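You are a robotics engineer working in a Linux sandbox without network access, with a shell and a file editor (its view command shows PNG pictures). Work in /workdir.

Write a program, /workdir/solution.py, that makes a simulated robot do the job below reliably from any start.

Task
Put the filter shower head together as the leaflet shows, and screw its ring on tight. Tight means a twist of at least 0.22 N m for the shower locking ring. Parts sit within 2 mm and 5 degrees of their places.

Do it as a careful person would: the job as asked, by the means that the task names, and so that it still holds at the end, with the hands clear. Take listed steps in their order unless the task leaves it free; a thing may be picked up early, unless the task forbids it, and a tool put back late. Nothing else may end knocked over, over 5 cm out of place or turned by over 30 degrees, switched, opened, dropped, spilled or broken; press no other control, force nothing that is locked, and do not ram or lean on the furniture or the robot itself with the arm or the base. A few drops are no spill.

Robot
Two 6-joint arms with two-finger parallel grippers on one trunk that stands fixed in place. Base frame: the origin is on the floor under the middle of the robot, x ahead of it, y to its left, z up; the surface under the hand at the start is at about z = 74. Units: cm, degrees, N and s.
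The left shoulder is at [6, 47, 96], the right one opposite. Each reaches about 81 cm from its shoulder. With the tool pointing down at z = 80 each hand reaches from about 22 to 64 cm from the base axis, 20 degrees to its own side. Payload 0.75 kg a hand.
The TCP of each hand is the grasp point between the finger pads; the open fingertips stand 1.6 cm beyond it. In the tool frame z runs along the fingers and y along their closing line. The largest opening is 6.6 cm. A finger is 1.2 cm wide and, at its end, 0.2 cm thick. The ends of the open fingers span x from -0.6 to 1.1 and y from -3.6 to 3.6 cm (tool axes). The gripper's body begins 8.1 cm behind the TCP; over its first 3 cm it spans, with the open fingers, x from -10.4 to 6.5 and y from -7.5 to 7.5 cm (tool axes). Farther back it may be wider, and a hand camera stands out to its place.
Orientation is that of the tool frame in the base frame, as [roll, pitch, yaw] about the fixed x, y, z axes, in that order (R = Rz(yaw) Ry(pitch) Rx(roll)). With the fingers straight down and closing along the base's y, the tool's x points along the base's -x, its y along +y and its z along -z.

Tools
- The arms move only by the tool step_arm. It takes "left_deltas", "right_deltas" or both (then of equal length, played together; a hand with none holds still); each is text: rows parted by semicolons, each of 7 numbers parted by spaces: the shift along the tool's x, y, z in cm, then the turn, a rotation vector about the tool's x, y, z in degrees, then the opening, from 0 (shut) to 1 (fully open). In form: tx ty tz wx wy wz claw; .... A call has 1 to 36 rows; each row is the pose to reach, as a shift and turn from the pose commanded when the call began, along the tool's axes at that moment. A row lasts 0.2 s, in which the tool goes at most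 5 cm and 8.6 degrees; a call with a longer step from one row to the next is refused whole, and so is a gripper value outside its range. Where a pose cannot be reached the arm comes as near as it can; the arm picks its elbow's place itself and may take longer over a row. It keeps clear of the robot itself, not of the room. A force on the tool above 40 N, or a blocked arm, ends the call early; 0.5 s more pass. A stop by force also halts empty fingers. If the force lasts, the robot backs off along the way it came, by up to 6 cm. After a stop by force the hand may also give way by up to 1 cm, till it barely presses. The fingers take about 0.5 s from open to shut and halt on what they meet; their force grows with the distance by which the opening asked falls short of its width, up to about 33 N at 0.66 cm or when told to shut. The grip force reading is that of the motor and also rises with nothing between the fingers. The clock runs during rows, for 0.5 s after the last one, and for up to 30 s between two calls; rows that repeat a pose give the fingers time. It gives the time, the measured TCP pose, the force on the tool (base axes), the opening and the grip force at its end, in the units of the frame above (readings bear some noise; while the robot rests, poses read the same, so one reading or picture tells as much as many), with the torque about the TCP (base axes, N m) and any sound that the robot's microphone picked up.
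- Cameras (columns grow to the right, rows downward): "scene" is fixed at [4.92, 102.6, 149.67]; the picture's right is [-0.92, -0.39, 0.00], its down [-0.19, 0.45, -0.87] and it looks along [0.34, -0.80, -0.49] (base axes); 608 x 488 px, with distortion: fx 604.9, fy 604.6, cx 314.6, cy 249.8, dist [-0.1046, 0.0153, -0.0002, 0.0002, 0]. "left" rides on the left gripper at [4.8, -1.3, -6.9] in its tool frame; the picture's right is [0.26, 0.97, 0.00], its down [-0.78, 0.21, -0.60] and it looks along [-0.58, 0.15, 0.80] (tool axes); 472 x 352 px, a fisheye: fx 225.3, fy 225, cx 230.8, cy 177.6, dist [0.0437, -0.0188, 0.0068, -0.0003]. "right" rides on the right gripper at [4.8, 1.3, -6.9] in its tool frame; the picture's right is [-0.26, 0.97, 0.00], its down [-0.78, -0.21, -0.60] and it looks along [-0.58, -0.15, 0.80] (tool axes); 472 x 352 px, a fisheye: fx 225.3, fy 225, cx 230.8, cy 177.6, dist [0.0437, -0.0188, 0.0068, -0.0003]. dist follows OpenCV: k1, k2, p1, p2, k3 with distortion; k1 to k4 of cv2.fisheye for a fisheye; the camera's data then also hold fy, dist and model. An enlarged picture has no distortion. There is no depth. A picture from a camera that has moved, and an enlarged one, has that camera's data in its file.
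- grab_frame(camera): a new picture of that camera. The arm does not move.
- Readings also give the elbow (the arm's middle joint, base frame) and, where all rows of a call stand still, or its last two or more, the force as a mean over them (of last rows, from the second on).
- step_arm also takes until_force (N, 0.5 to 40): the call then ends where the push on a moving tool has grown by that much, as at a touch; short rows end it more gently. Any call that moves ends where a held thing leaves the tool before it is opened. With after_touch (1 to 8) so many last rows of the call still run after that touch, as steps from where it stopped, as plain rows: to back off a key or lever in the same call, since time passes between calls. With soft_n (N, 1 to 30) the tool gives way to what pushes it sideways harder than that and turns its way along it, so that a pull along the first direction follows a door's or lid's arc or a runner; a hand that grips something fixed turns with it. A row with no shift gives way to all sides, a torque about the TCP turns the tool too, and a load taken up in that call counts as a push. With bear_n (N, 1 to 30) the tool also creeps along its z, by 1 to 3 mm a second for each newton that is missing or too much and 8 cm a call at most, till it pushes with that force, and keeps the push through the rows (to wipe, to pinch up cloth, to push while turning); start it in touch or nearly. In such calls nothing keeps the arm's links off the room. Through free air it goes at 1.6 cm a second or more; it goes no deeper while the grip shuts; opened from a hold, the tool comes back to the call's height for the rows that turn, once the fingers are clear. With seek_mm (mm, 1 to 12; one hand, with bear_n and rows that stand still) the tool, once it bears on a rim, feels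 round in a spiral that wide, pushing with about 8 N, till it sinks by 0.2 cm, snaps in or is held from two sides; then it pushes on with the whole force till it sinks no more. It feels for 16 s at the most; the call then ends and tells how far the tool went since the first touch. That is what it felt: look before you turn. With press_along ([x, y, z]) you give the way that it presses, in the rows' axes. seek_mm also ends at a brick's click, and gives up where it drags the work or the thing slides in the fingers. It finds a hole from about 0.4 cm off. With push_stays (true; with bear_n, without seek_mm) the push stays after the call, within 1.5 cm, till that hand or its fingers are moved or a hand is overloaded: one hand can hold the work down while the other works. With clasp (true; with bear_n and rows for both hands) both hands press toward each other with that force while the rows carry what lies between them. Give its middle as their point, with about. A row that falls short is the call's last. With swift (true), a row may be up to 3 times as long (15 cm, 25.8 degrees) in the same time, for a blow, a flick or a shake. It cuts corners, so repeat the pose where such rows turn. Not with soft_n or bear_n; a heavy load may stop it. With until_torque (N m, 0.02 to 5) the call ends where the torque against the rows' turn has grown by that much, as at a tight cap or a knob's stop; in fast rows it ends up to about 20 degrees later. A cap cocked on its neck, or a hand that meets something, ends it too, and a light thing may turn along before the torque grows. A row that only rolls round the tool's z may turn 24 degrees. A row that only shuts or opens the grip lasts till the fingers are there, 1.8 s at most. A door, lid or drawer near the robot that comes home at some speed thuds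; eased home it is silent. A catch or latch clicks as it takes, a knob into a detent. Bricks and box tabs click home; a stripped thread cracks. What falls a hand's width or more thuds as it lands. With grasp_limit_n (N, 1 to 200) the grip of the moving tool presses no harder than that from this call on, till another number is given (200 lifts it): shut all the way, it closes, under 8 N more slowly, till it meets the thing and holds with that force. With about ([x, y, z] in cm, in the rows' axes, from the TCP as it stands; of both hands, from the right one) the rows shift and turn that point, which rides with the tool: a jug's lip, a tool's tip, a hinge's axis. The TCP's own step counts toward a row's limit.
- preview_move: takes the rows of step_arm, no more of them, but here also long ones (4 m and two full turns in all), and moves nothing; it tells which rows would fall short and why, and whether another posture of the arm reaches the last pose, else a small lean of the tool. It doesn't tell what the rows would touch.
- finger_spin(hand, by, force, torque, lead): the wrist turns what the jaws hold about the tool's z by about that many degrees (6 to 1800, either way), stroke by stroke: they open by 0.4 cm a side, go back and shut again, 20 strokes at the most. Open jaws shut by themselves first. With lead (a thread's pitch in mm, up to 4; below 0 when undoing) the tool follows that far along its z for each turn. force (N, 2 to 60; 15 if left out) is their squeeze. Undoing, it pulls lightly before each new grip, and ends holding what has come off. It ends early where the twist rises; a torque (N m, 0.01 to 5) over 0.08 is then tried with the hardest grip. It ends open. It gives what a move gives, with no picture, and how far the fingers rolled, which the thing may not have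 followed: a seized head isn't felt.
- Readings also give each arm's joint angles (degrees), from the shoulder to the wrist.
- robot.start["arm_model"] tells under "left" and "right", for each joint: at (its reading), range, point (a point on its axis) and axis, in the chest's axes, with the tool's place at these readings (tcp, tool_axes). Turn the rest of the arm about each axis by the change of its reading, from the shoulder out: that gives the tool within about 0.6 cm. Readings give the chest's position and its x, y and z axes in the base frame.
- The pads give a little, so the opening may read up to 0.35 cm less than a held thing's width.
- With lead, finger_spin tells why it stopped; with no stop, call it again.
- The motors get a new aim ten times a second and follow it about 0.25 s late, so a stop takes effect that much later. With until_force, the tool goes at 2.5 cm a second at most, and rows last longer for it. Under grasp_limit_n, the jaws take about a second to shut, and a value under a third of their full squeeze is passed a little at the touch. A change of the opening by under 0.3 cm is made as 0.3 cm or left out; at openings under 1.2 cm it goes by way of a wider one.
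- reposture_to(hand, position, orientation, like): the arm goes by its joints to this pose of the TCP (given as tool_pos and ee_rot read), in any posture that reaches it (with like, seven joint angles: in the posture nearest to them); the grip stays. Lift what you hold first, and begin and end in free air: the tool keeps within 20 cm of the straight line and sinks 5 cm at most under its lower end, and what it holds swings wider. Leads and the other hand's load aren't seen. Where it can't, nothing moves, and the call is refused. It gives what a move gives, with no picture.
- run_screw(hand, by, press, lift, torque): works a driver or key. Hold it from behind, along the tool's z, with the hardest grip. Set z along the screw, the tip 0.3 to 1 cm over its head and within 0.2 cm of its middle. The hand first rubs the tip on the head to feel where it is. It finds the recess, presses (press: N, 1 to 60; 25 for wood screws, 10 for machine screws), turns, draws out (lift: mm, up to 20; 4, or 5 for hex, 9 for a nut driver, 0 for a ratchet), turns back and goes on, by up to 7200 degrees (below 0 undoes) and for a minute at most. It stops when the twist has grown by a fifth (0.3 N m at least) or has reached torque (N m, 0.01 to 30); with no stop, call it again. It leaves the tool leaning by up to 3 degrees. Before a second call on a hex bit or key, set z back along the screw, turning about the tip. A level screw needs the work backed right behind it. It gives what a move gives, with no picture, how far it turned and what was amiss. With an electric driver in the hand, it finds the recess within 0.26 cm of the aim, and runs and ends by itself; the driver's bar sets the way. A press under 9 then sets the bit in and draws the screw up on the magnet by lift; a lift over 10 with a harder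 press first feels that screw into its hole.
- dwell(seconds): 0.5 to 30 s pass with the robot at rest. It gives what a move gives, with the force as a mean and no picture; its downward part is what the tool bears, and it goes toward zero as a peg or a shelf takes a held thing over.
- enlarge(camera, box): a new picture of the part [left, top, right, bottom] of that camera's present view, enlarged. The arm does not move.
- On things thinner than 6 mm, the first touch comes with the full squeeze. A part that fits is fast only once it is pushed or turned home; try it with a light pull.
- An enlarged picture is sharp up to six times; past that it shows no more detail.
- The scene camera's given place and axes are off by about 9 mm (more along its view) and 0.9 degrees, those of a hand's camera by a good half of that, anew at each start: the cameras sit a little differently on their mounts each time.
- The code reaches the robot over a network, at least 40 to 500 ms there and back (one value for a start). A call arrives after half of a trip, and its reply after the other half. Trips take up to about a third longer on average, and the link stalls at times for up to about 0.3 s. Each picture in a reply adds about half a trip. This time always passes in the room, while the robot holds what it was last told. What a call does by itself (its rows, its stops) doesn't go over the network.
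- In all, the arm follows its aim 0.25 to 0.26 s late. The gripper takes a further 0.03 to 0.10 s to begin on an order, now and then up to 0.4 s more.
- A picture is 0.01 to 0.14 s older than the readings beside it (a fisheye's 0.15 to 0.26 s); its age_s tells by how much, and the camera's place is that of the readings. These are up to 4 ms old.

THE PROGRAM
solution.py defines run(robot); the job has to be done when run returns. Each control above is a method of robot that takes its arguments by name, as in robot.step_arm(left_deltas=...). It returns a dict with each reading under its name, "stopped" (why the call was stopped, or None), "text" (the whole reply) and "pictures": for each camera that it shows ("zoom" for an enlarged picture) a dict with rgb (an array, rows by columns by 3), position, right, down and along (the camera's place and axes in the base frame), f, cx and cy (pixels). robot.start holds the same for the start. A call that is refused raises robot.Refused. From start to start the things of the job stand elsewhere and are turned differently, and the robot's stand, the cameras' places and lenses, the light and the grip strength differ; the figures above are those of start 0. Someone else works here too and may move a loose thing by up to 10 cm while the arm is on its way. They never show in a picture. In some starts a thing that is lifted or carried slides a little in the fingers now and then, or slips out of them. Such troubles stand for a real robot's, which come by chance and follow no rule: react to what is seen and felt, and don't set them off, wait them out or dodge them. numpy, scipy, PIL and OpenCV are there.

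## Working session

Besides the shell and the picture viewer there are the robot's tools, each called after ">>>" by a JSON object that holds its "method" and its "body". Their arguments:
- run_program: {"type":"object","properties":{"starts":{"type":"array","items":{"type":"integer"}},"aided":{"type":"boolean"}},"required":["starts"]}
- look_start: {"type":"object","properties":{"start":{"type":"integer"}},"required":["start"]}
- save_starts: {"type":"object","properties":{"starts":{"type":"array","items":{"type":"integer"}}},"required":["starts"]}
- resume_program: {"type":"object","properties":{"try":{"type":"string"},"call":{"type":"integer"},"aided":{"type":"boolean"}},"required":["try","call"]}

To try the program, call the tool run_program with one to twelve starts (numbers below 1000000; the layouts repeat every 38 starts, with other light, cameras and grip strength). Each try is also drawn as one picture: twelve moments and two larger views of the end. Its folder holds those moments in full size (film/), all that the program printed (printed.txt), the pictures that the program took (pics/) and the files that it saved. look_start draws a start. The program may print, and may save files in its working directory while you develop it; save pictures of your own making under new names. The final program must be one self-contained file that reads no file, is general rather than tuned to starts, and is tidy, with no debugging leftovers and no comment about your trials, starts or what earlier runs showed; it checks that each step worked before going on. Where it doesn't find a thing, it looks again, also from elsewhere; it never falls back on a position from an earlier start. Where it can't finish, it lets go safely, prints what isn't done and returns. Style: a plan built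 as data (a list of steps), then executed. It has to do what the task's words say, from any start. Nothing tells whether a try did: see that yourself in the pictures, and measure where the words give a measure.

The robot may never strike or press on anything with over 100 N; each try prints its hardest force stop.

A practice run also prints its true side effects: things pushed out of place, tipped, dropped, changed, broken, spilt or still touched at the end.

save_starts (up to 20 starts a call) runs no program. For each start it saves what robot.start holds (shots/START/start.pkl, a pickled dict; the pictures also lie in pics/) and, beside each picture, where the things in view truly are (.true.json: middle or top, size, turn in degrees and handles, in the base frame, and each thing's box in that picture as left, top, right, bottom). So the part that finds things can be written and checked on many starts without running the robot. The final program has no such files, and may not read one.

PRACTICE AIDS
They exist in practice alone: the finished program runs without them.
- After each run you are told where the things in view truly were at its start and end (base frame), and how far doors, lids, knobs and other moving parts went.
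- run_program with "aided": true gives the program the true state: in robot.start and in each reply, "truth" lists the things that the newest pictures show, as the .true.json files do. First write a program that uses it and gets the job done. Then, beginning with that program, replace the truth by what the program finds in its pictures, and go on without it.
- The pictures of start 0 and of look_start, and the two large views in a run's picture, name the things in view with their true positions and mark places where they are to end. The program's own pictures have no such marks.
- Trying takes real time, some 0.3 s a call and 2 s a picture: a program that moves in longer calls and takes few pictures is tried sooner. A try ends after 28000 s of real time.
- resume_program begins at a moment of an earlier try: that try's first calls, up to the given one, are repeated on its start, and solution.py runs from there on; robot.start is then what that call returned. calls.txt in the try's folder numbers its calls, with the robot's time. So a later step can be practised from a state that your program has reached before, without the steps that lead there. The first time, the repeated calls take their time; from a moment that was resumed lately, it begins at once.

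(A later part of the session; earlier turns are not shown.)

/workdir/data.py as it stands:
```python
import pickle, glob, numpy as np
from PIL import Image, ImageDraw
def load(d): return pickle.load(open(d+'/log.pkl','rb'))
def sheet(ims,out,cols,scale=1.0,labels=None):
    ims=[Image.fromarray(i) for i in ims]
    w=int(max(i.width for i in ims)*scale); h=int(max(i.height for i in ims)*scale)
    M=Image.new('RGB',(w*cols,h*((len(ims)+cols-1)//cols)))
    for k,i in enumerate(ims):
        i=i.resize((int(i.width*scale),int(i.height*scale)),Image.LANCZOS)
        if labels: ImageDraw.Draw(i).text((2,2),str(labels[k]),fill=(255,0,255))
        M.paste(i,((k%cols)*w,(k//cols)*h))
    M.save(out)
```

```bash
cd /workdir; cat > t5.py <<'EOF'
from data import *; from kin0 import *; import sys
np.set_printoptions(linewidth=200,suppress=True,formatter={'float':'{:7.3f}'.format})
def pose(r,h): return np.array(r[h+'_tool_pos'],float), Rot.from_euler('xyz',r[h+'_ee_rot'],degrees=True).as_matrix()
def jac(h,q):
    p,R=fk(h,q); J=[]
    for e in np.eye(6):
        p1,R1=fk(h,q+e*1e-3); J.append(np.r_[(p1-p)/100,Rot.from_matrix(R1@R.T).as_rotvec()]/np.radians(1e-3))
    return np.array(J)
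h='right'
for s in [3,4,5,15]:
    st,log=load(f'runs/006_start{s}'); E=[];T=[];D=[];qp=None
    for n,k,r in log:
        if 'cmd' in k:
            qm=ik(h,*pose(r,h)); qc=ik(h,*k['cmd']); E.append(qm-qc); T.append(jac(h,qm)@np.r_[r[h+'_contact_force'],r[h+'_torque']]); D.append(qm-(qm if qp is None else qp)); qp=qm
    E=np.array(E);T=np.array(T);D=np.array(D); print('start',s)
    for j in range(6):
        c=np.polyfit(T[:,j],E[:,j],1); rs=E[:,j]-np.polyval(c,T[:,j])
        up=D[:,j]>.2; dn=D[:,j]<-.2
        print(j,'deg/Nm,off',c,'rms %.3f of %.3f'%(rs.std(),E[:,j].std()),'| tau up %.2f(%.2f) dn %.2f(%.2f) | e up %.2f(%.2f) dn %.2f(%.2f)'%(T[up,j].mean(),T[up,j].std(),T[dn,j].mean(),T[dn,j].std(),E[up,j].mean(),E[up,j].std(),E[dn,j].mean(),E[dn,j].std()))
ims=[]
for s in [3,5]:
    st,log=load(f'runs/006_start{s}')
    ims+=[np.uint8(255*(r['pictures']['zoom']['rgb']/255)**.6) for n,k,r in log[:7] if n=='enlarge']
sheet(ims,'/tmp/m1.png',3,1.3)
EOF
python3 t5.py
```

```text
start 3
0 deg/Nm,off [  0.220   0.045] rms 0.115 of 0.129 | tau up -0.17(0.15) dn 0.24(0.17) | e up -0.09(0.09) dn 0.20(0.10)
1 deg/Nm,off [  0.214   0.035] rms 0.643 of 0.756 | tau up -1.16(1.72) dn 2.17(1.78) | e up -0.59(0.12) dn 1.36(0.08)
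2 deg/Nm,off [  0.131  -0.044] rms 0.240 of 0.451 | tau up -3.35(1.07) dn 3.98(1.02) | e up -0.44(0.16) dn 0.46(0.21)
3 deg/Nm,off [ -0.310   0.295] rms 0.088 of 0.094 | tau up 0.05(0.13) dn -0.01(0.06) | e up 0.18(0.11) dn 0.24(0.18)
4 deg/Nm,off [ -0.078  -0.010] rms 0.180 of 0.214 | tau up 1.25(1.20) dn -1.07(1.26) | e up -0.27(0.16) dn 0.14(0.12)
5 deg/Nm,off [  2.582  -0.188] rms 0.174 of 0.196 | tau up -0.05(0.05) dn -0.00(0.03) | e up -0.41(0.08) dn -0.06(0.17)
start 4
0 deg/Nm,off [  0.165   0.097] rms 0.099 of 0.112 | tau up -0.29(0.23) dn 0.15(0.25) | e up -0.06(0.06) dn 0.25(0.06)
1 deg/Nm,off [  0.187   0.264] rms 0.732 of 0.836 | tau up -0.83(2.29) dn 4.03(0.19) | e up -0.60(0.09) dn 1.89(0.05)
2 deg/Nm,off [  0.097  -0.078] rms 0.226 of 0.403 | tau up -2.99(2.90) dn 4.23(1.37) | e up -0.38(0.34) dn 0.51(0.22)
3 deg/Nm,off [  0.337   0.289] rms 0.123 of 0.130 | tau up 0.06(0.05) dn -0.06(0.07) | e up 0.29(0.14) dn 0.63(0.06)
4 deg/Nm,off [ -0.027   0.030] rms 0.192 of 0.199 | tau up 1.83(1.44) dn -1.14(1.79) | e up -0.16(0.21) dn 0.12(0.16)
5 deg/Nm,off [  2.215  -0.120] rms 0.167 of 0.184 | tau up -0.03(0.05) dn 0.01(0.02) | e up -0.41(0.18) dn -0.00(0.13)
start 5
0 deg/Nm,off [  0.026  -0.068] rms 0.102 of 0.102 | tau up -0.34(0.20) dn 0.27(0.32) | e up -0.17(0.05) dn 0.03(0.04)
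1 deg/Nm,off [  0.247   0.160] rms 0.665 of 0.799 | tau up -1.20(1.81) dn 2.41(1.50) | e up -0.67(0.13) dn 1.49(0.06)
2 deg/Nm,off [  0.099  -0.120] rms 0.249 of 0.379 | tau up -2.87(1.21) dn 3.68(1.34) | e up -0.54(0.22) dn 0.35(0.15)
3 deg/Nm,off [ -0.142   0.234] rms 0.150 of 0.151 | tau up 0.07(0.00) dn -0.06(0.06) | e up -0.05(0.07) dn 0.06(0.06)
4 deg/Nm,off [ -0.049   0.089] rms 0.255 of 0.267 | tau up 0.86(1.57) dn -1.23(1.15) | e up -0.20(0.22) dn 0.35(0.11)
5 deg/Nm,off [  5.513  -0.150] rms 0.249 of 0.297 | tau up -0.01(0.03) dn 0.01(0.03) | e up -0.36(0.18) dn 0.06(0.32)
start 15
0 deg/Nm,off [  0.301   0.023] rms 0.125 of 0.157 | tau up -0.42(0.17) dn 0.33(0.18) | e up -0.28(0.02) dn 0.09(0.03)
1 deg/Nm,off [  0.302   0.256] rms 0.670 of 0.853 | tau up -0.63(1.84) dn 2.57(1.76) | e up -0.62(0.09) dn 1.86(0.04)
2 deg/Nm,off [  0.112  -0.018] rms 0.211 of 0.353 | tau up -2.46(1.11) dn 3.26(1.50) | e up -0.31(0.18) dn 0.37(0.30)
3 deg/Nm,off [ -0.708   0.357] rms 0.142 of 0.173 | tau up 0.02(0.12) dn -0.05(0.10) | e up 0.29(0.10) dn 0.33(0.11)
4 deg/Nm,off [ -0.110   0.085] rms 0.237 of 0.287 | tau up 1.06(1.40) dn -0.91(1.50) | e up -0.21(0.18) dn 0.28(0.17)
5 deg/Nm,off [  4.808  -0.066] rms 0.154 of 0.218 | tau up -0.02(0.03) dn 0.00(0.03) | e up -0.29(0.17) dn 0.01(0.17)
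```

View /tmp/m1.png

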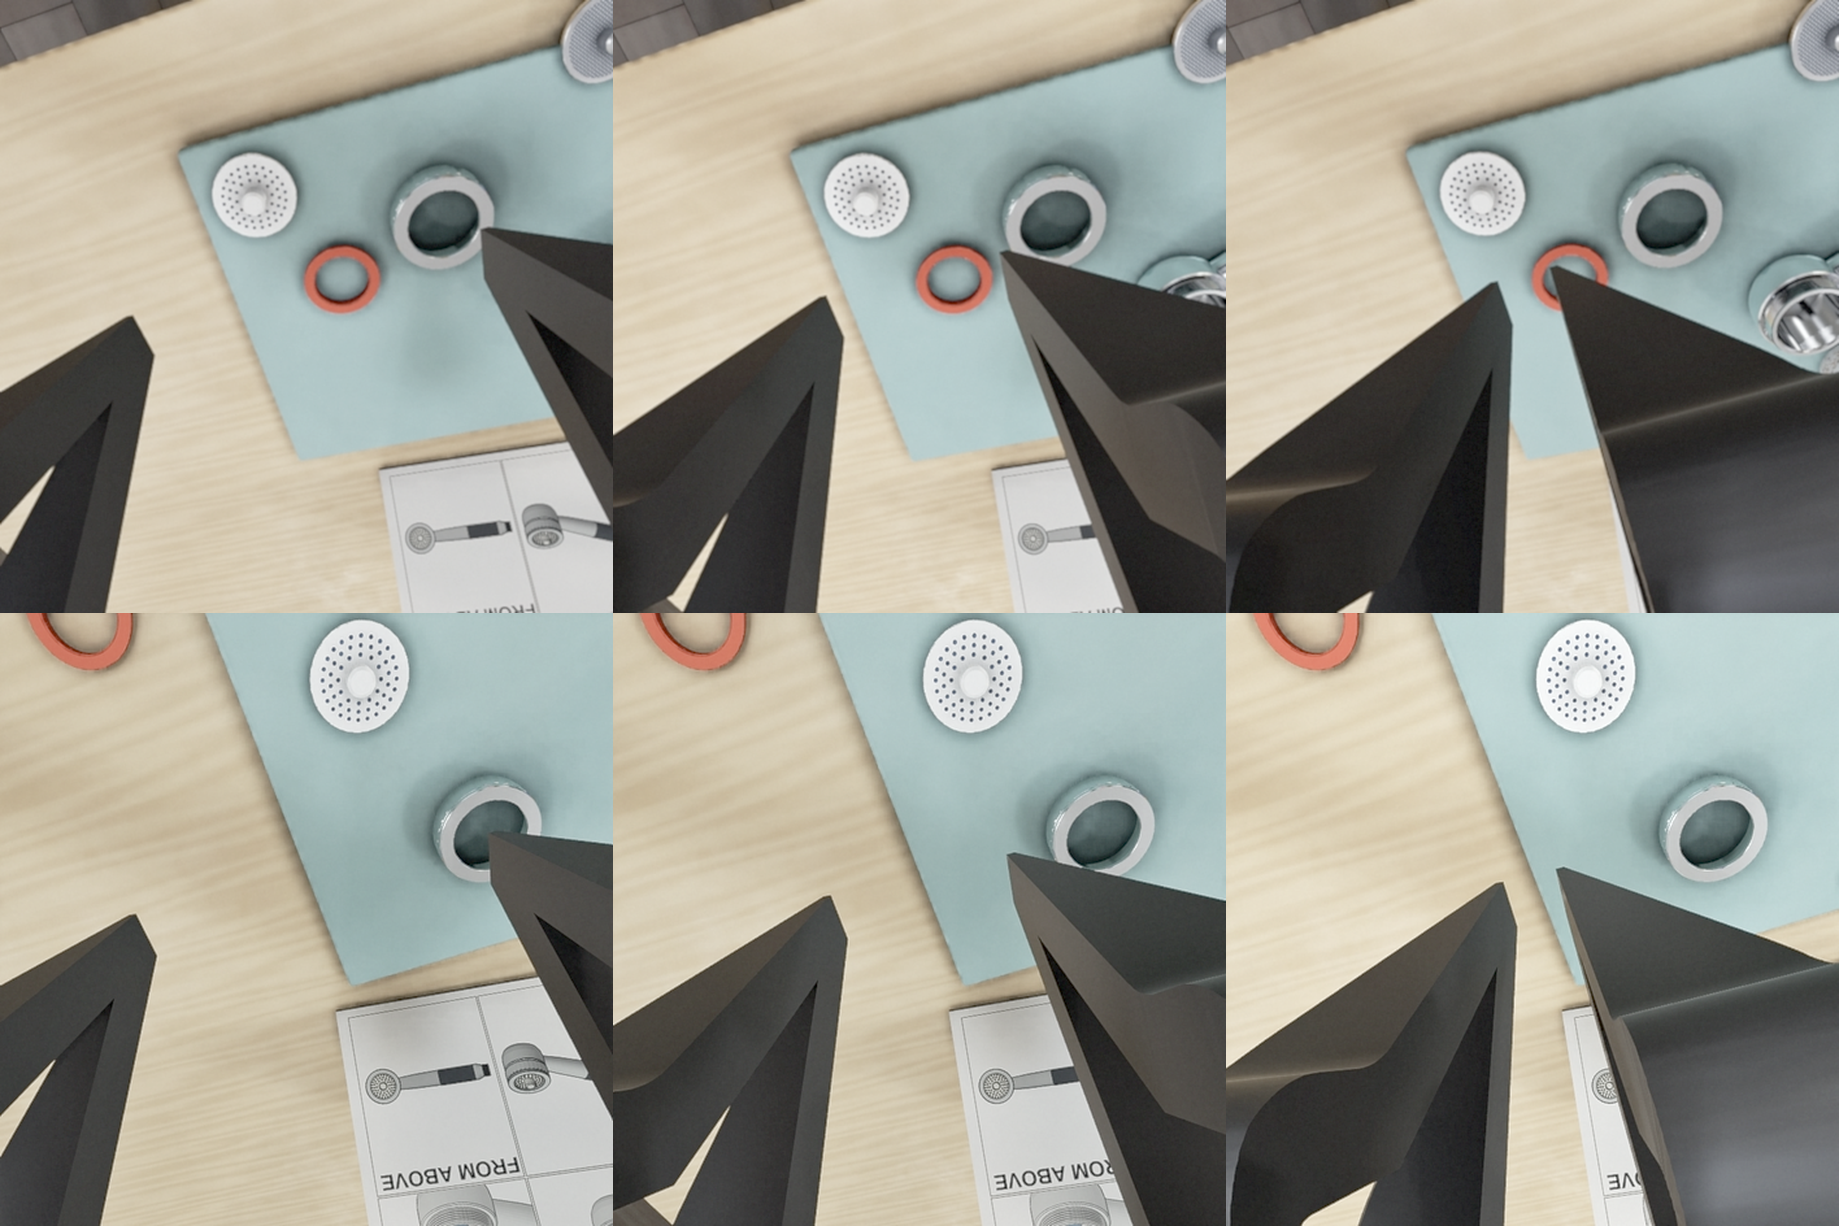

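```bash
cd /workdir; ls; ls runs; cat exp_base.py; cat vis0.py; cat kin0.py; cat data.py
```

```text
data.py
exp_base.py
fits.pkl
fits2.pkl
kin0.py
mont.py
pics
runs
shots
solution.py
src
start0
t1.py
t2.py
t3.py
t4.py
t5.py
vis0.py
002_start0
003_start2
004_start10
004_start7
004_start8
005_start0
005_start12
005_start16
005_start19
005_start2
005_start3
005_start5
005_start9
006_start15
006_start3
006_start4
006_start5
import time, pickle, numpy as np
from PIL import Image
from scipy.spatial.transform import Rotation as Rot
def pose(r,h):
    return np.array(r[h+'_tool_pos'],float), Rot.from_euler('xyz',r[h+'_ee_rot'],degrees=True).as_matrix()
def down(yaw=0,tilt=0):
    return Rot.from_euler('z',yaw,degrees=True).as_matrix()@Rot.from_euler('y',-tilt,degrees=True).as_matrix()@np.diag([-1.,1,-1])
class E:
    def __init__(s,robot):
        s.r=robot; s.last=robot.start; s.log=[]; s.grip={'left':1,'right':1}
    def call(s,name,**k):
        t=time.time()
        r=getattr(s.r,name)(**k)
        if 'left_tool_pos' in r: s.last=r
        s.log.append((name,k,r))
        return r
    def go(s,h,p,R,g=None,step=2.5,hold=1,**k):
        p0,R0=pose(s.last,h)
        if g is not None: s.grip[h]=g
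        d=R0.T@(np.array(p)-p0); w=Rot.from_matrix(R0.T@R).as_rotvec(degrees=True)
        n=int(max(1,np.ceil(np.linalg.norm(d)/step),np.ceil(np.linalg.norm(w)/7)))
        rows=[np.r_[d*min(1,i/n),w*min(1,i/n),s.grip[h]] for i in range(1,n+1+hold)]
        r=s.call('step_arm',**{h+'_deltas':';'.join(' '.join('%.3f'%v for v in x) for x in rows)},**k)
        p1,R1=pose(r,h)
        print('go',h,'err',(p1-p).round(2),Rot.from_matrix(R1@R.T).as_rotvec(degrees=True).round(1),r['stopped'],r[h+'_contact_force'],r[h+'_torque'],r[h+'_joint angles'],r['clock'],list(r['pictures']))
        return r
    def save(s):
        pickle.dump((s.r.start,s.log),open('log.pkl','wb'))
def proj(c,P):
    import cv2
    v=np.array([c['right'],c['down'],c['along']])@(np.array(P,float)-c['position'])
    x,y=v[:2]/v[2]; r=np.hypot(x,y)
    if c.get('model')=='fisheye':
        t=np.arctan2(np.hypot(*v[:2]),v[2]);k=c['dist']; td=t*(1+k[0]*t**2+k[1]*t**4+k[2]*t**6+k[3]*t**8); u=v[:2]/np.hypot(*v[:2])*td
    elif 'dist' in c:
        k=c['dist']; u=np.array([x,y])*(1+k[0]*r*r+k[1]*r**4)
    else: u=np.array([x,y])
    return np.array([c['f']*u[0]+c['cx'],c.get('fy',c['f'])*u[1]+c['cy']]),np.linalg.norm(v)
def zoom(e,cam,P,half):
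    c=dict(e.r.start['pictures'][cam])
    if cam!='scene':
        p0,R0=pose(e.r.start,cam); p1,R1=pose(e.last,cam); D=R1@R0.T
        c['position']=p1+D@(c['position']-p0)
        for k in ['right','down','along']: c[k]=D@c[k]
    u,d=proj(c,P); h=half/d*c['f']
    H,W=c['rgb'].shape[:2]
    box=[int(max(0,u[0]-h)),int(max(0,u[1]-h)),int(min(W,u[0]+h)),int(min(H,u[1]+h))]
    try:
        r=e.call('enlarge',camera=cam,box=box); print('zoom',cam,box,r['text']); return r
    except Exception as x: print('refused',box,x)
def things(e):
    th={t['name'].split()[-1]:t for t in e.r.start['truth']}
    b=th['body']; a=np.radians(b['yaw'])
    P={k:np.array(t['centre']) for k,t in th.items()}
    P['cup']=np.array(b['centre'])+7.6*np.array([np.cos(a),np.sin(a),0])
    return P,th
SH={'left':np.array([6,47.]),'right':np.array([6,-47.])}
def bearing(h,p): return np.degrees(np.arctan2(p[1]-SH[h][1],p[0]-SH[h][0]))
def go2(e,T,step=4.5):
    D={}
    for h,(p,R) in T.items():
        p0,R0=pose(e.last,h); D[h]=(R0.T@(np.array(p)-p0),Rot.from_matrix(R0.T@R).as_rotvec(degrees=True))
    n=int(max(max(1,np.ceil(np.linalg.norm(d)/step),np.ceil(np.linalg.norm(w)/8)) for d,w in D.values()))
    k={h+'_deltas':';'.join(' '.join('%.3f'%v for v in np.r_[d*min(1,i/n),w*min(1,i/n),e.grip[h]]) for i in range(1,n+2)) for h,(d,w) in D.items()}
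    r=e.call('step_arm',**k)
    for h,(p,R) in T.items():
        p1,R1=pose(r,h); print('go',h,'err',(p1-p).round(2),Rot.from_matrix(R1@R.T).as_rotvec(degrees=True).round(1),r['stopped'],r[h+'_joint angles'],r['clock'])
def reach_pose(h,p):
    b=bearing(h,p); d=np.linalg.norm(p[:2]-SH[h])
    for t in range(0,50,2):
        if np.hypot(d-20*np.sin(np.radians(t)),p[2]+20*np.cos(np.radians(t))-96)<57.5: break
    return p,down(b,t)
import numpy as np, cv2
from scipy.spatial.transform import Rotation as Rot
UP=np.array([0,0,1.])
def unit(v): return v/np.linalg.norm(v,axis=-1,keepdims=True)
# z = 0 on main top face.  circles (r,z); solids (r0,r1,z0,z1)
SH={
 'strainer':dict(c=[(2.1,-.04),(2.1,-.42),(1.82,0),(.5,1.35),(.38,1.45),(.5,0)],s=[(0,2.1,-.42,-.04),(0,.5,0,1.35)],mid=.5),
 'filter':dict(c=[(2.1,-.02),(2.1,-2.15),(.7,.92),(.7,0)],s=[(0,2.1,-2.15,-.02),(0,.7,0,.92)],mid=-.6),
 'seal':dict(c=[(2.45,-.03),(2.45,-.25),(1.8,0),(1.72,-.78)],s=[(1.8,2.45,-.25,-.03),(1.72,2.1,-.78,-.1)],mid=-.4),
 'plate':dict(c=[(2.55,-.03),(2.55,-.25),(.7,1.1),(.7,0)],s=[(0,2.55,-.25,-.03),(0,.7,0,1.1)],mid=.3),
 'ring':dict(c=[(2.8,0),(2.1,0),(2.85,-1.9),(2.1,-.25)],s=[(2.1,2.8,-.25,0),(2.55,2.85,-1.9,-.3)],mid=-1),
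 'cup':dict(c=[(2.14,-.08),(2.22,0),(2.38,0),(2.49,-.15),(2.8,-1.45)],s=[(2.14,2.49,-1.4,-.15),(2.22,2.38,-.15,0),(2.14,2.8,-4,-1.45)],mid=-2.3),
}
class View:
    def __init__(s,p):
        s.rgb=p['rgb']; s.eye=np.array(p['position'],float)
        U,_,V=np.linalg.svd(np.array([p['right'],p['down'],p['along']])); s.R=U@V
        s.f=p['f']; s.c=np.array([p['cx'],p['cy']])-0.5
        lab=cv2.cvtColor(s.rgb.astype(np.float32)/255,cv2.COLOR_RGB2Lab)*np.float32([1,1.5,1.5])
        s.lab=lab=cv2.GaussianBlur(lab,(0,0),0.8)
        gx=cv2.Sobel(lab,-1,1,0,scale=1/8); gy=cv2.Sobel(lab,-1,0,1,scale=1/8)
        s.J=np.dstack([(gx*gx-gy*gy).sum(2),2*(gx*gy).sum(2),(gx*gx+gy*gy).sum(2)])
    def px(s,P):
        v=(P-s.eye)@s.R.T
        return s.f*v[...,:2]/v[...,2:]+s.c
    def at(s,img,uv):
        sh=uv.shape[:-1]; u=uv.reshape(-1,uv.shape[-2],2).astype(np.float32)
        return cv2.remap(img,u,None,cv2.INTER_LINEAR).reshape(sh+img.shape[2:])
def frame(a):
    u=unit(np.cross(a,[1.,0,0])); return u,np.cross(a,u)
def outline(v,m,p,a,n=72):
    u,w=frame(a); t=np.arange(n)*2*np.pi/n
    rad=np.outer(np.cos(t),u)+np.outer(np.sin(t),w); tan=np.cross(a,rad)
    P=[];T=[];I=[]
    for i,(r,z) in enumerate(m['c']):
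        st=1 if r>1.2 else 2
        P.append(p+r*rad[::st]+z*a);T.append(tan[::st]);I+= [i]*len(P[-1])
    P=np.vstack(P);T=np.vstack(T);I=np.array(I)
    ok=~hidden(v.eye,P,m,p,a)
    return P[ok],T[ok],I[ok]
def hidden(eye,P,m,p,a,eps=.004):
    z=(P-p)@a; q=P-p-z[:,None]*a; d=eye-P; dz=d@a; s=(d-dz[:,None]*a)/dz[:,None]
    t0=-(q*s).sum(1)/(s*s).sum(1); hid=np.zeros(len(P),bool)
    R=lambda t:np.linalg.norm(q+s*t[:,None],axis=1)
    for r0,r1,z0,z1 in m['s']:
        lo=np.maximum(z0-z,0); hi=z1-z
        hid|=(hi>lo+eps)&(R(np.clip(t0,lo,hi))<r1-eps)&(np.maximum(R(lo),R(hi))>r0+eps)
    return hid
def normals(v,P,T):
    uv=v.px(P); t=unit(v.px(P+.01*T)-uv); return uv,t[:,::-1]*[1,-1]
def profile(v,uv,n,off):
    J=v.at(v.J,uv[:,None]+n[:,None]*off[:,None])
    return J[...,0]*(n[:,0]**2-n[:,1]**2)[:,None]+J[...,1]*(2*n[:,0]*n[:,1])[:,None],J[...,2]
def edges(v,uv,n,reach,g0=2.):
    off=np.arange(-np.ceil(reach)-1,np.ceil(reach)+1.1,1.)
    e,tot=profile(v,uv,n,off); g=np.sqrt(np.maximum(e,0))
    l,c,r=g[:,:-2],g[:,1:-1],g[:,2:]
    d=off[1:-1]+.5*(l-r)/np.minimum(l-2*c+r,-1e-6)
    q=np.where((c>=l)&(c>r),e[:,1:-1]/(tot[:,1:-1]+g0**2),0)*np.exp(-2*(d/reach)**2)
    k=q.argmax(1); i=np.arange(len(k))
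    return np.where(q[i,k]>0,d[i,k],0),np.maximum(q[i,k],0)
def refine(v,m,p,a,reaches=(8,6,4,4,3,3,2,2,2)):
    for reach in reaches:
        P,T,I=outline(v,m,p,a); uv,n=normals(v,P,T)
        d,q=edges(v,uv,n,reach)
        u,w=frame(a)
        moves=[np.broadcast_to(e,P.shape) for e in np.eye(3)]+[np.cross(u,P-p),np.cross(w,P-p)]
        A=np.array([((v.px(P+1e-3*e)-uv)*n).sum(1)/1e-3 for e in moves]).T
        x=np.linalg.solve((A.T*q)@A+np.eye(5)*5,(A.T*q)@d)
        p=p+x[:3]; a=unit(a+np.cross(x[3]*u+x[4]*w,a))
    return p,a,q.mean()
def search(v,m,p,a,spread,depth,tilt,rng):
    """coarse: translation by correlation for sampled depth & tilt"""
    ray=unit(p-v.eye); dist=np.linalg.norm(p-v.eye)
    x,y=frame(ray); res=.08; N=int((spread+3.2)/res)
    g=np.arange(-N,N+1)*res
    G=p+g[None,:,None]*x+g[:,None,None]*y
    lab=v.at(cv2.GaussianBlur(v.lab,(0,0),.4*res*v.f/dist),v.px(G))
    gx=cv2.Sobel(lab,-1,1,0,scale=1/8); gy=cv2.Sobel(lab,-1,0,1,scale=1/8)
    den=(gx*gx+gy*gy).sum(2)+4**2
    AB=np.dstack([(gx*gx-gy*gy).sum(2)/den,2*(gx*gy).sum(2)/den])
    out=[]; M=int(3.2/res); u,w=frame(a)
    tl=[a]+[unit(a+np.tan(np.radians(t))*(np.cos(f)*u+np.sin(f)*w)) for t in tilt for f in np.arange(8)*np.pi/4]
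    for b in tl:
        P,T,I=outline(v,m,p,b,120)
        for s in depth:
            def flat(P):
                D=P+ray*s-v.eye; return np.stack([D@x,D@y],1)/(D@ray)[:,None]*dist/res
            uv=flat(P); t=unit(flat(P+.01*T)-uv); k=np.clip(np.round(uv).astype(int)+M,0,2*M)
            K=np.zeros((2*M+1,2*M+1,2),np.float32)
            np.add.at(K,(k[:,1],k[:,0]),np.stack([t[:,1]**2-t[:,0]**2,-2*t[:,0]*t[:,1]],1))
            S=cv2.matchTemplate(AB,K,cv2.TM_CCORR)/len(P)
            _,sc,_,(i,j)=cv2.minMaxLoc(S)
            c=p+(i+M-N)*res*x+(j+M-N)*res*y
            out.append((sc,v.eye+(c-v.eye)*(1+s/dist),b))
    out.sort(key=lambda o:-o[0]); return out
def draw(v,m,p,a,sc=2,crop=3.6):
    P,T,I=outline(v,m,p,a,60); c=v.px(p); h=crop*v.f/((p-v.eye)@v.R[2]); k=240*sc/2/h
    Mx=np.array([[k,0,120*sc-k*c[0]],[0,k,120*sc-k*c[1]]])
    im=cv2.warpAffine(v.rgb,Mx,(240*sc,240*sc),flags=cv2.INTER_CUBIC)
    for u in v.px(P)*k+Mx[:,2]: cv2.circle(im,(int(u[0]*16),int(u[1]*16)),14,(255,0,255),-1,cv2.LINE_AA,4)
    return im
import numpy as np
from scipy.spatial.transform import Rotation as Rot
SHO={'left':np.array([6,47.,96]),'right':np.array([6,-47.,96])}
L1,L2,L3=30.594,30.0,20.0
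TOOL=np.array([[0,0,1.],[0,1,0],[-1,0,0]])
def ik(h,p,R):
    w=p-L3*R[:,2]-SHO[h]; d=np.linalg.norm(w); b=np.arctan2(w[1],w[0]); el=np.arcsin(w[2]/d)
    a1=np.arccos(np.clip((L1**2+d*d-L2**2)/(2*L1*d),-1,1)); a2=np.arccos(np.clip((L2**2+d*d-L1**2)/(2*L2*d),-1,1))
    F=Rot.from_euler('ZY',[b,a2-el]).as_matrix().T@R@TOOL.T
    q4=np.arctan2(F[1,0],-F[2,0]); q5=np.arccos(F[0,0]); q6=np.arctan2(F[0,1],F[0,2])
    return np.degrees([b,np.pi/2-el-a1-np.radians(11.31),a1+a2+np.radians(11.31),q4,q5,q6])
def fk(h,q):
    b,q2,q3,q4,q5,q6=np.radians(q)
    U=Rot.from_euler('ZY',[b,q2+np.radians(11.31)]).as_matrix(); F=Rot.from_euler('ZY',[b,q2+q3-np.pi/2]).as_matrix()
    R=F@Rot.from_euler('XYX',[q4,q5,q6]).as_matrix()@TOOL
    return SHO[h]+L1*U[:,2]+L2*F[:,0]+L3*R[:,2],R
import pickle, glob, numpy as np
from PIL import Image, ImageDraw
def load(d): return pickle.load(open(d+'/log.pkl','rb'))
def sheet(ims,out,cols,scale=1.0,labels=None):
    ims=[Image.fromarray(i) for i in ims]
    w=int(max(i.width for i in ims)*scale); h=int(max(i.height for i in ims)*scale)
    M=Image.new('RGB',(w*cols,h*((len(ims)+cols-1)//cols)))
    for k,i in enumerate(ims):
        i=i.resize((int(i.width*scale),int(i.height*scale)),Image.LANCZOS)
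        if labels: ImageDraw.Draw(i).text((2,2),str(labels[k]),fill=(255,0,255))
        M.paste(i,((k%cols)*w,(k//cols)*h))
    M.save(out)
```

View /workdir/start0/pics/000_scene.png

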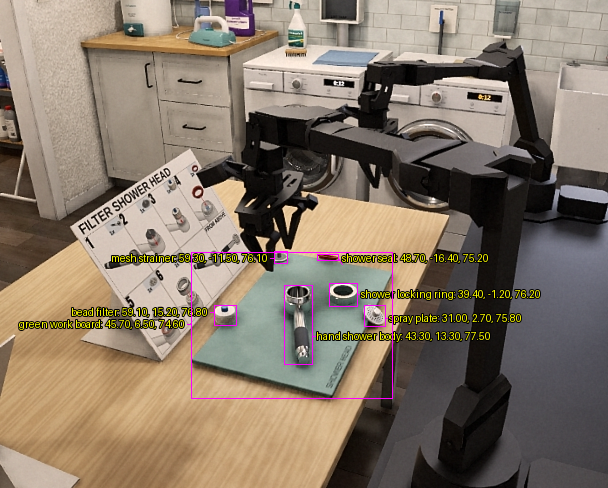

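```bash
cd /workdir; cat > lay.py <<'E'
import json,glob,numpy as np,pickle
for s in range(20):
    T={}
    for f in glob.glob(f'shots/{s}/pics/*.true.json'):
        j=json.load(open(f))
        j=j if isinstance(j,list) else j.get('things',j)
        for t in j: T[t['name'].split()[-1]]=t
    o='%2d '%s
    for k in ['board','body','strainer','filter','seal','plate','ring']:
        if k not in T: o+=k[:3]+' -- '; continue
        t=T[k]; c=t.get('centre')
        if k=='body':
            a=np.radians(t['yaw']); o+='cup(%.0f,%.0f) y%.0f '%(c[0]+7.6*np.cos(a),c[1]+7.6*np.sin(a),t['yaw'])
        else: o+='%s(%.0f,%.0f%s) '%(k[:3],c[0],c[1],' t%.0f'%t['tilt'] if t.get('tilt',0)>3 else '')
    print(o)
E
python3 lay.py; ls shots/0 shots/0/pics; head -c 900 shots/0/pics/*scene.true.json
```

```text
 0 boa(46,6) cup(47,7) y-63 str(59,-12) fil(59,15) sea(49,-16 t25) pla(31,3 t33) rin(39,-1) 
 1 boa(40,9) cup(41,9) y-63 str(51,7) fil(50,29) sea(34,-14 t25) pla(47,-8) rin(34,1) 
 2 boa(41,-5) cup(36,-2) y-89 str(50,-2) fil(51,8) sea(32,-21) pla(32,-29 t12) rin(35,-12) 
 3 boa(52,0) cup(53,0) y-66 str(38,2) fil(61,5) sea(48,-14) pla(41,-18) rin(45,-7) 
 4 boa(40,-3) cup(38,13) y52 str(54,11) fil(54,-6) sea(29,-19) pla(48,-20) rin(39,-12) 
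 5 boa(40,8) cup(36,11) y-84 str(51,8) fil(49,22) sea(29,-21) pla(35,-8) rin(45,-3) 
 6 boa(46,2) cup(46,8) y-15 str(42,-15) fil(57,10) sea(44,-28) pla(31,-8 t31) rin(40,-5) 
 7 boa(46,11) cup(47,11) y-66 str(31,-8 t29) fil(56,12) sea(44,-10) pla(52,-11) rin(39,3) 
 8 boa(40,14) cup(41,14) y-63 str(30,-8) fil(44,-4) sea(54,11) pla(45,-14) rin(34,7) 
 9 boa(44,12) cup(48,15) y5 str(37,-10 t32) fil(52,28) sea(57,15) pla(51,-8) rin(44,3) 
10 boa(40,3) cup(43,8) y2 str(37,-18) fil(53,-3) sea(54,-10) pla(35,17) rin(44,-6) 
11 boa(35,5) cup(31,7) y-100 str(49,8) fil(47,26) sea(46,-1) pla(41,-19 t13) rin(29,-4) 
12 boa(40,2) cup(49,7) y3 str(38,-14) fil(50,24) sea(50,-2) pla(41,-21 t22) rin(34,-6) 
13 boa(36,-0) cup(28,15) y115 str(41,-24 t23) fil(49,3) sea(28,-17) pla(48,-9) rin(29,-7) 
14 boa(50,4) cup(51,4) y-64 str(35,-5 t24) fil(61,21) sea(60,-8) pla(56,-18) rin(45,-6) 
15 boa(45,4) cup(46,4) y-61 str(59,1) fil(31,-2) sea(33,-26) pla(48,-18) rin(39,-4) 
16 boa(46,1) cup(46,1) y-65 str(58,-19) fil(56,21) sea(56,-9) pla(40,-22 t28) rin(39,-7) 
17 boa(34,5) cup(35,5) y-63 str(20,4) fil(43,21) sea(47,12) pla(47,-12) rin(30,-5) 
18 boa(41,-3) cup(46,3) y16 str(31,-21) fil(49,-11) sea(53,-19) pla(38,-28) rin(35,-10) 
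19 boa(45,1) cup(46,1) y-62 str(38,-23 t29) fil(55,14) sea(31,-13 t33) pla(54,-14) rin(40,-8) 
shots/0:
pics
start.pkl

shots/0/pics:
000_left.json
000_left.png
000_left.true.json
000_right.json
000_right.png
000_right.true.json
000_scene.json
000_scene.png
000_scene.true.json
{"time_s": 0.0, "things": [{"name": "hand shower body", "centre": [43.3, 13.3, 77.5], "size": [20.8, 5.6, 4.6], "yaw": -63.0, "tilt": 0, "foot_top_z": [75.2, 79.8], "box": [284, 285, 312, 364]}, {"name": "mesh strainer", "centre": [59.3, -11.5, 76.1], "size": [4.2, 4.2, 1.9], "yaw": -22.0, "tilt": 0, "foot_top_z": [75.2, 77.1], "box": [274, 251, 287, 263]}, {"name": "bead filter", "centre": [59.1, 15.2, 76.8], "size": [4.2, 4.2, 3.2], "yaw": 38.0, "tilt": 0, "foot_top_z": [75.2, 78.4], "box": [214, 305, 236, 325]}, {"name": "shower seal", "centre": [48.7, -16.4, 75.2], "size": [4.9, 4.9, 0.8], "yaw": 2.0, "tilt": 25, "foot_top_z": [73.8, 76.6], "box": [317, 254, 338, 260]}, {"name": "spray plate", "centre": [31.0, 2.7, 75.8], "size": [5.1, 5.1, 1.8], "yaw": 147.0, "tilt": 33, "foot_top_z": [73.1, 78.4], "box": [364, 305, 385, 326]}, {"name": "shower locking ring", "centre": [39.4, -1.2, 
```

```bash
cd /workdir; python3 - <<'E'
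from data import *
st,log=load('runs/005_start0')
ims=[];lab=[]
for i,(n,k,r) in enumerate(log):
    if r['pictures']:
        for c,p in r['pictures'].items():
            ims.append(p['rgb']);lab.append(f"{i} {k.get('camera')} {k.get('what','')} {k.get('box')}")
print(len(ims)); print(lab)
sheet(ims[:16],'pics/m.png',4,0.7,lab)
E
```

```text
14
['1 left  [60, 0, 245, 140]', '2 left  [215, 0, 400, 140]', '3 right  [60, 0, 245, 140]', '4 right  [215, 0, 400, 140]', '6 left  [60, 0, 245, 140]', '7 left  [215, 0, 400, 140]', '8 right  [60, 0, 245, 140]', '9 right  [215, 0, 400, 140]', '12 left filter [151, 3, 320, 173]', '14 left plate [136, 28, 313, 205]', '16 left cup [167, 14, 311, 158]', '19 right strainer [131, 0, 302, 153]', '21 right seal [139, 23, 319, 203]', '23 right ring [161, 25, 301, 165]']
```

View /workdir/pics/m.png

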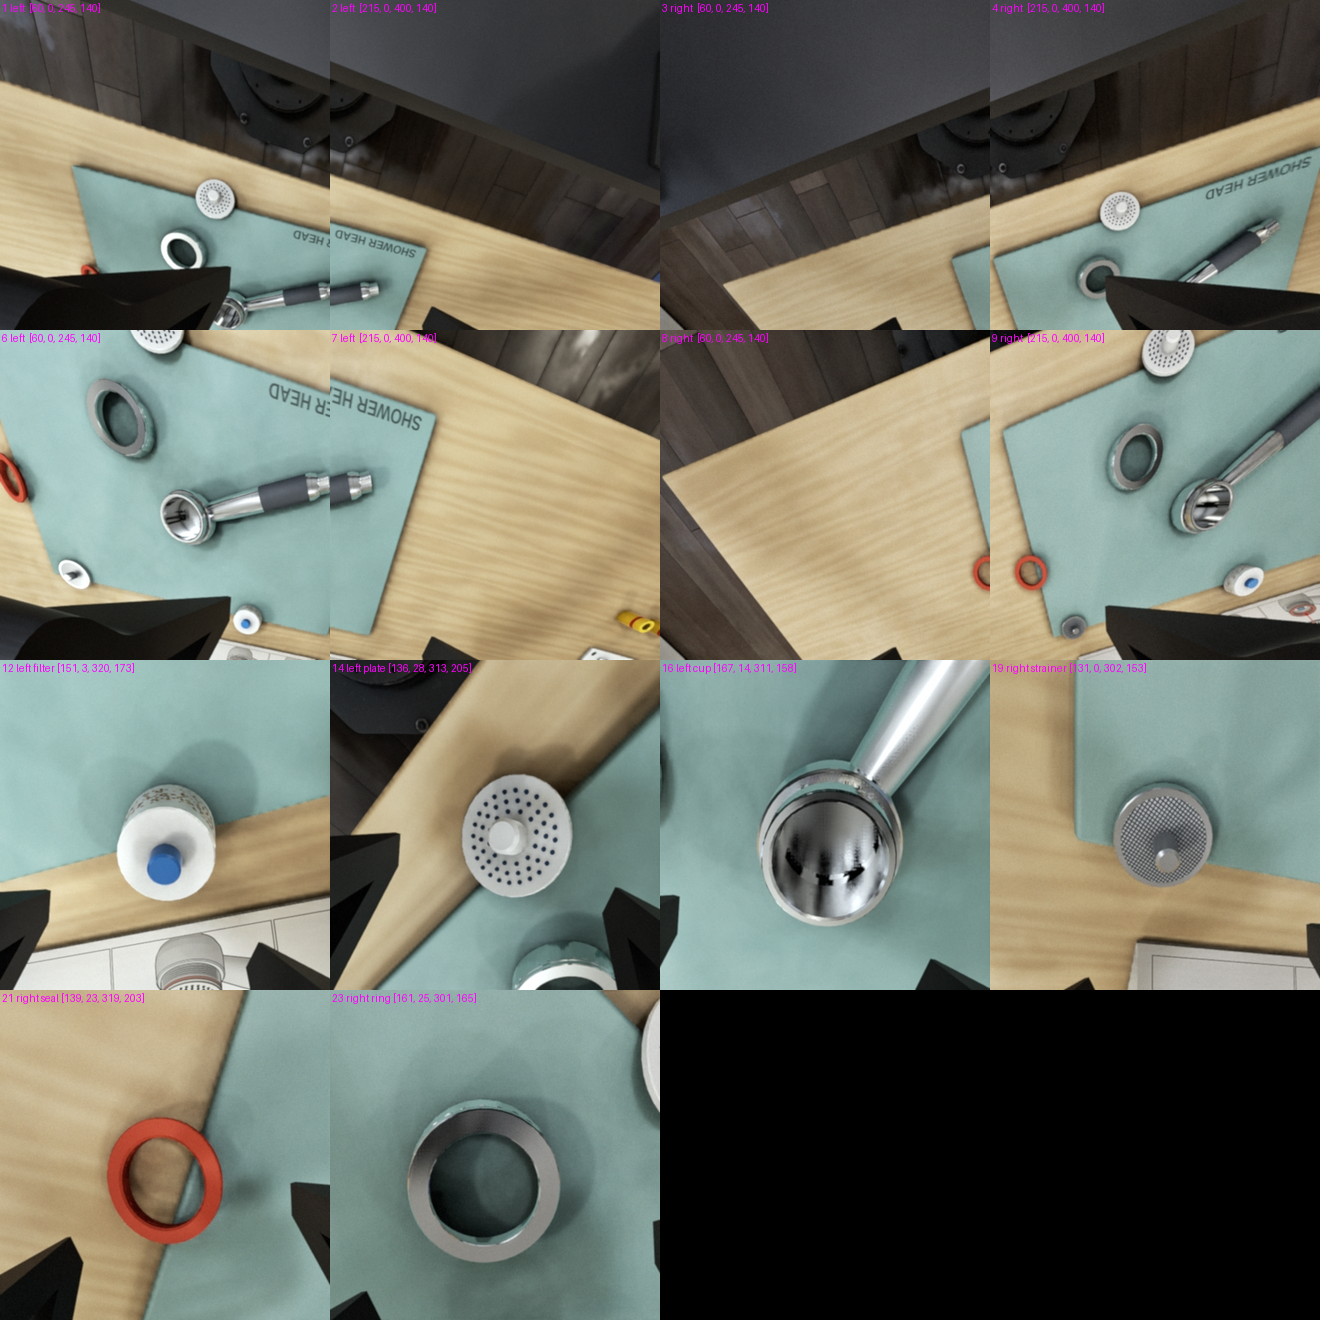

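```bash
cd /workdir; python3 - <<'E'
from data import *
ims=[];lab=[]
for s in (3,4,5,15):
    st,log=load(f'runs/006_start{s}')
    for i,(n,k,r) in enumerate(log):
        if r['pictures']:
            for c,p in r['pictures'].items():
                if i<10: ims.append(p['rgb']);lab.append(f"{s} {i} {k.get('box')}")
print(lab)
sheet(ims[:6],'pics/m.png',3,1.0,lab)
E
```

```text
['3 2 [120, 60, 340, 260]', '3 4 [120, 60, 340, 260]', '3 6 [120, 60, 340, 260]', '3 9 [168, 35, 285, 152]', '4 2 [120, 60, 340, 260]', '4 4 [120, 60, 340, 260]', '4 6 [120, 60, 340, 260]', '4 9 [166, 39, 282, 155]', '5 2 [120, 60, 340, 260]', '5 4 [120, 60, 340, 260]', '5 6 [120, 60, 340, 260]', '5 9 [171, 36, 286, 152]', '15 2 [120, 60, 340, 260]', '15 4 [120, 60, 340, 260]', '15 6 [120, 60, 340, 260]', '15 9 [167, 41, 284, 157]']
```

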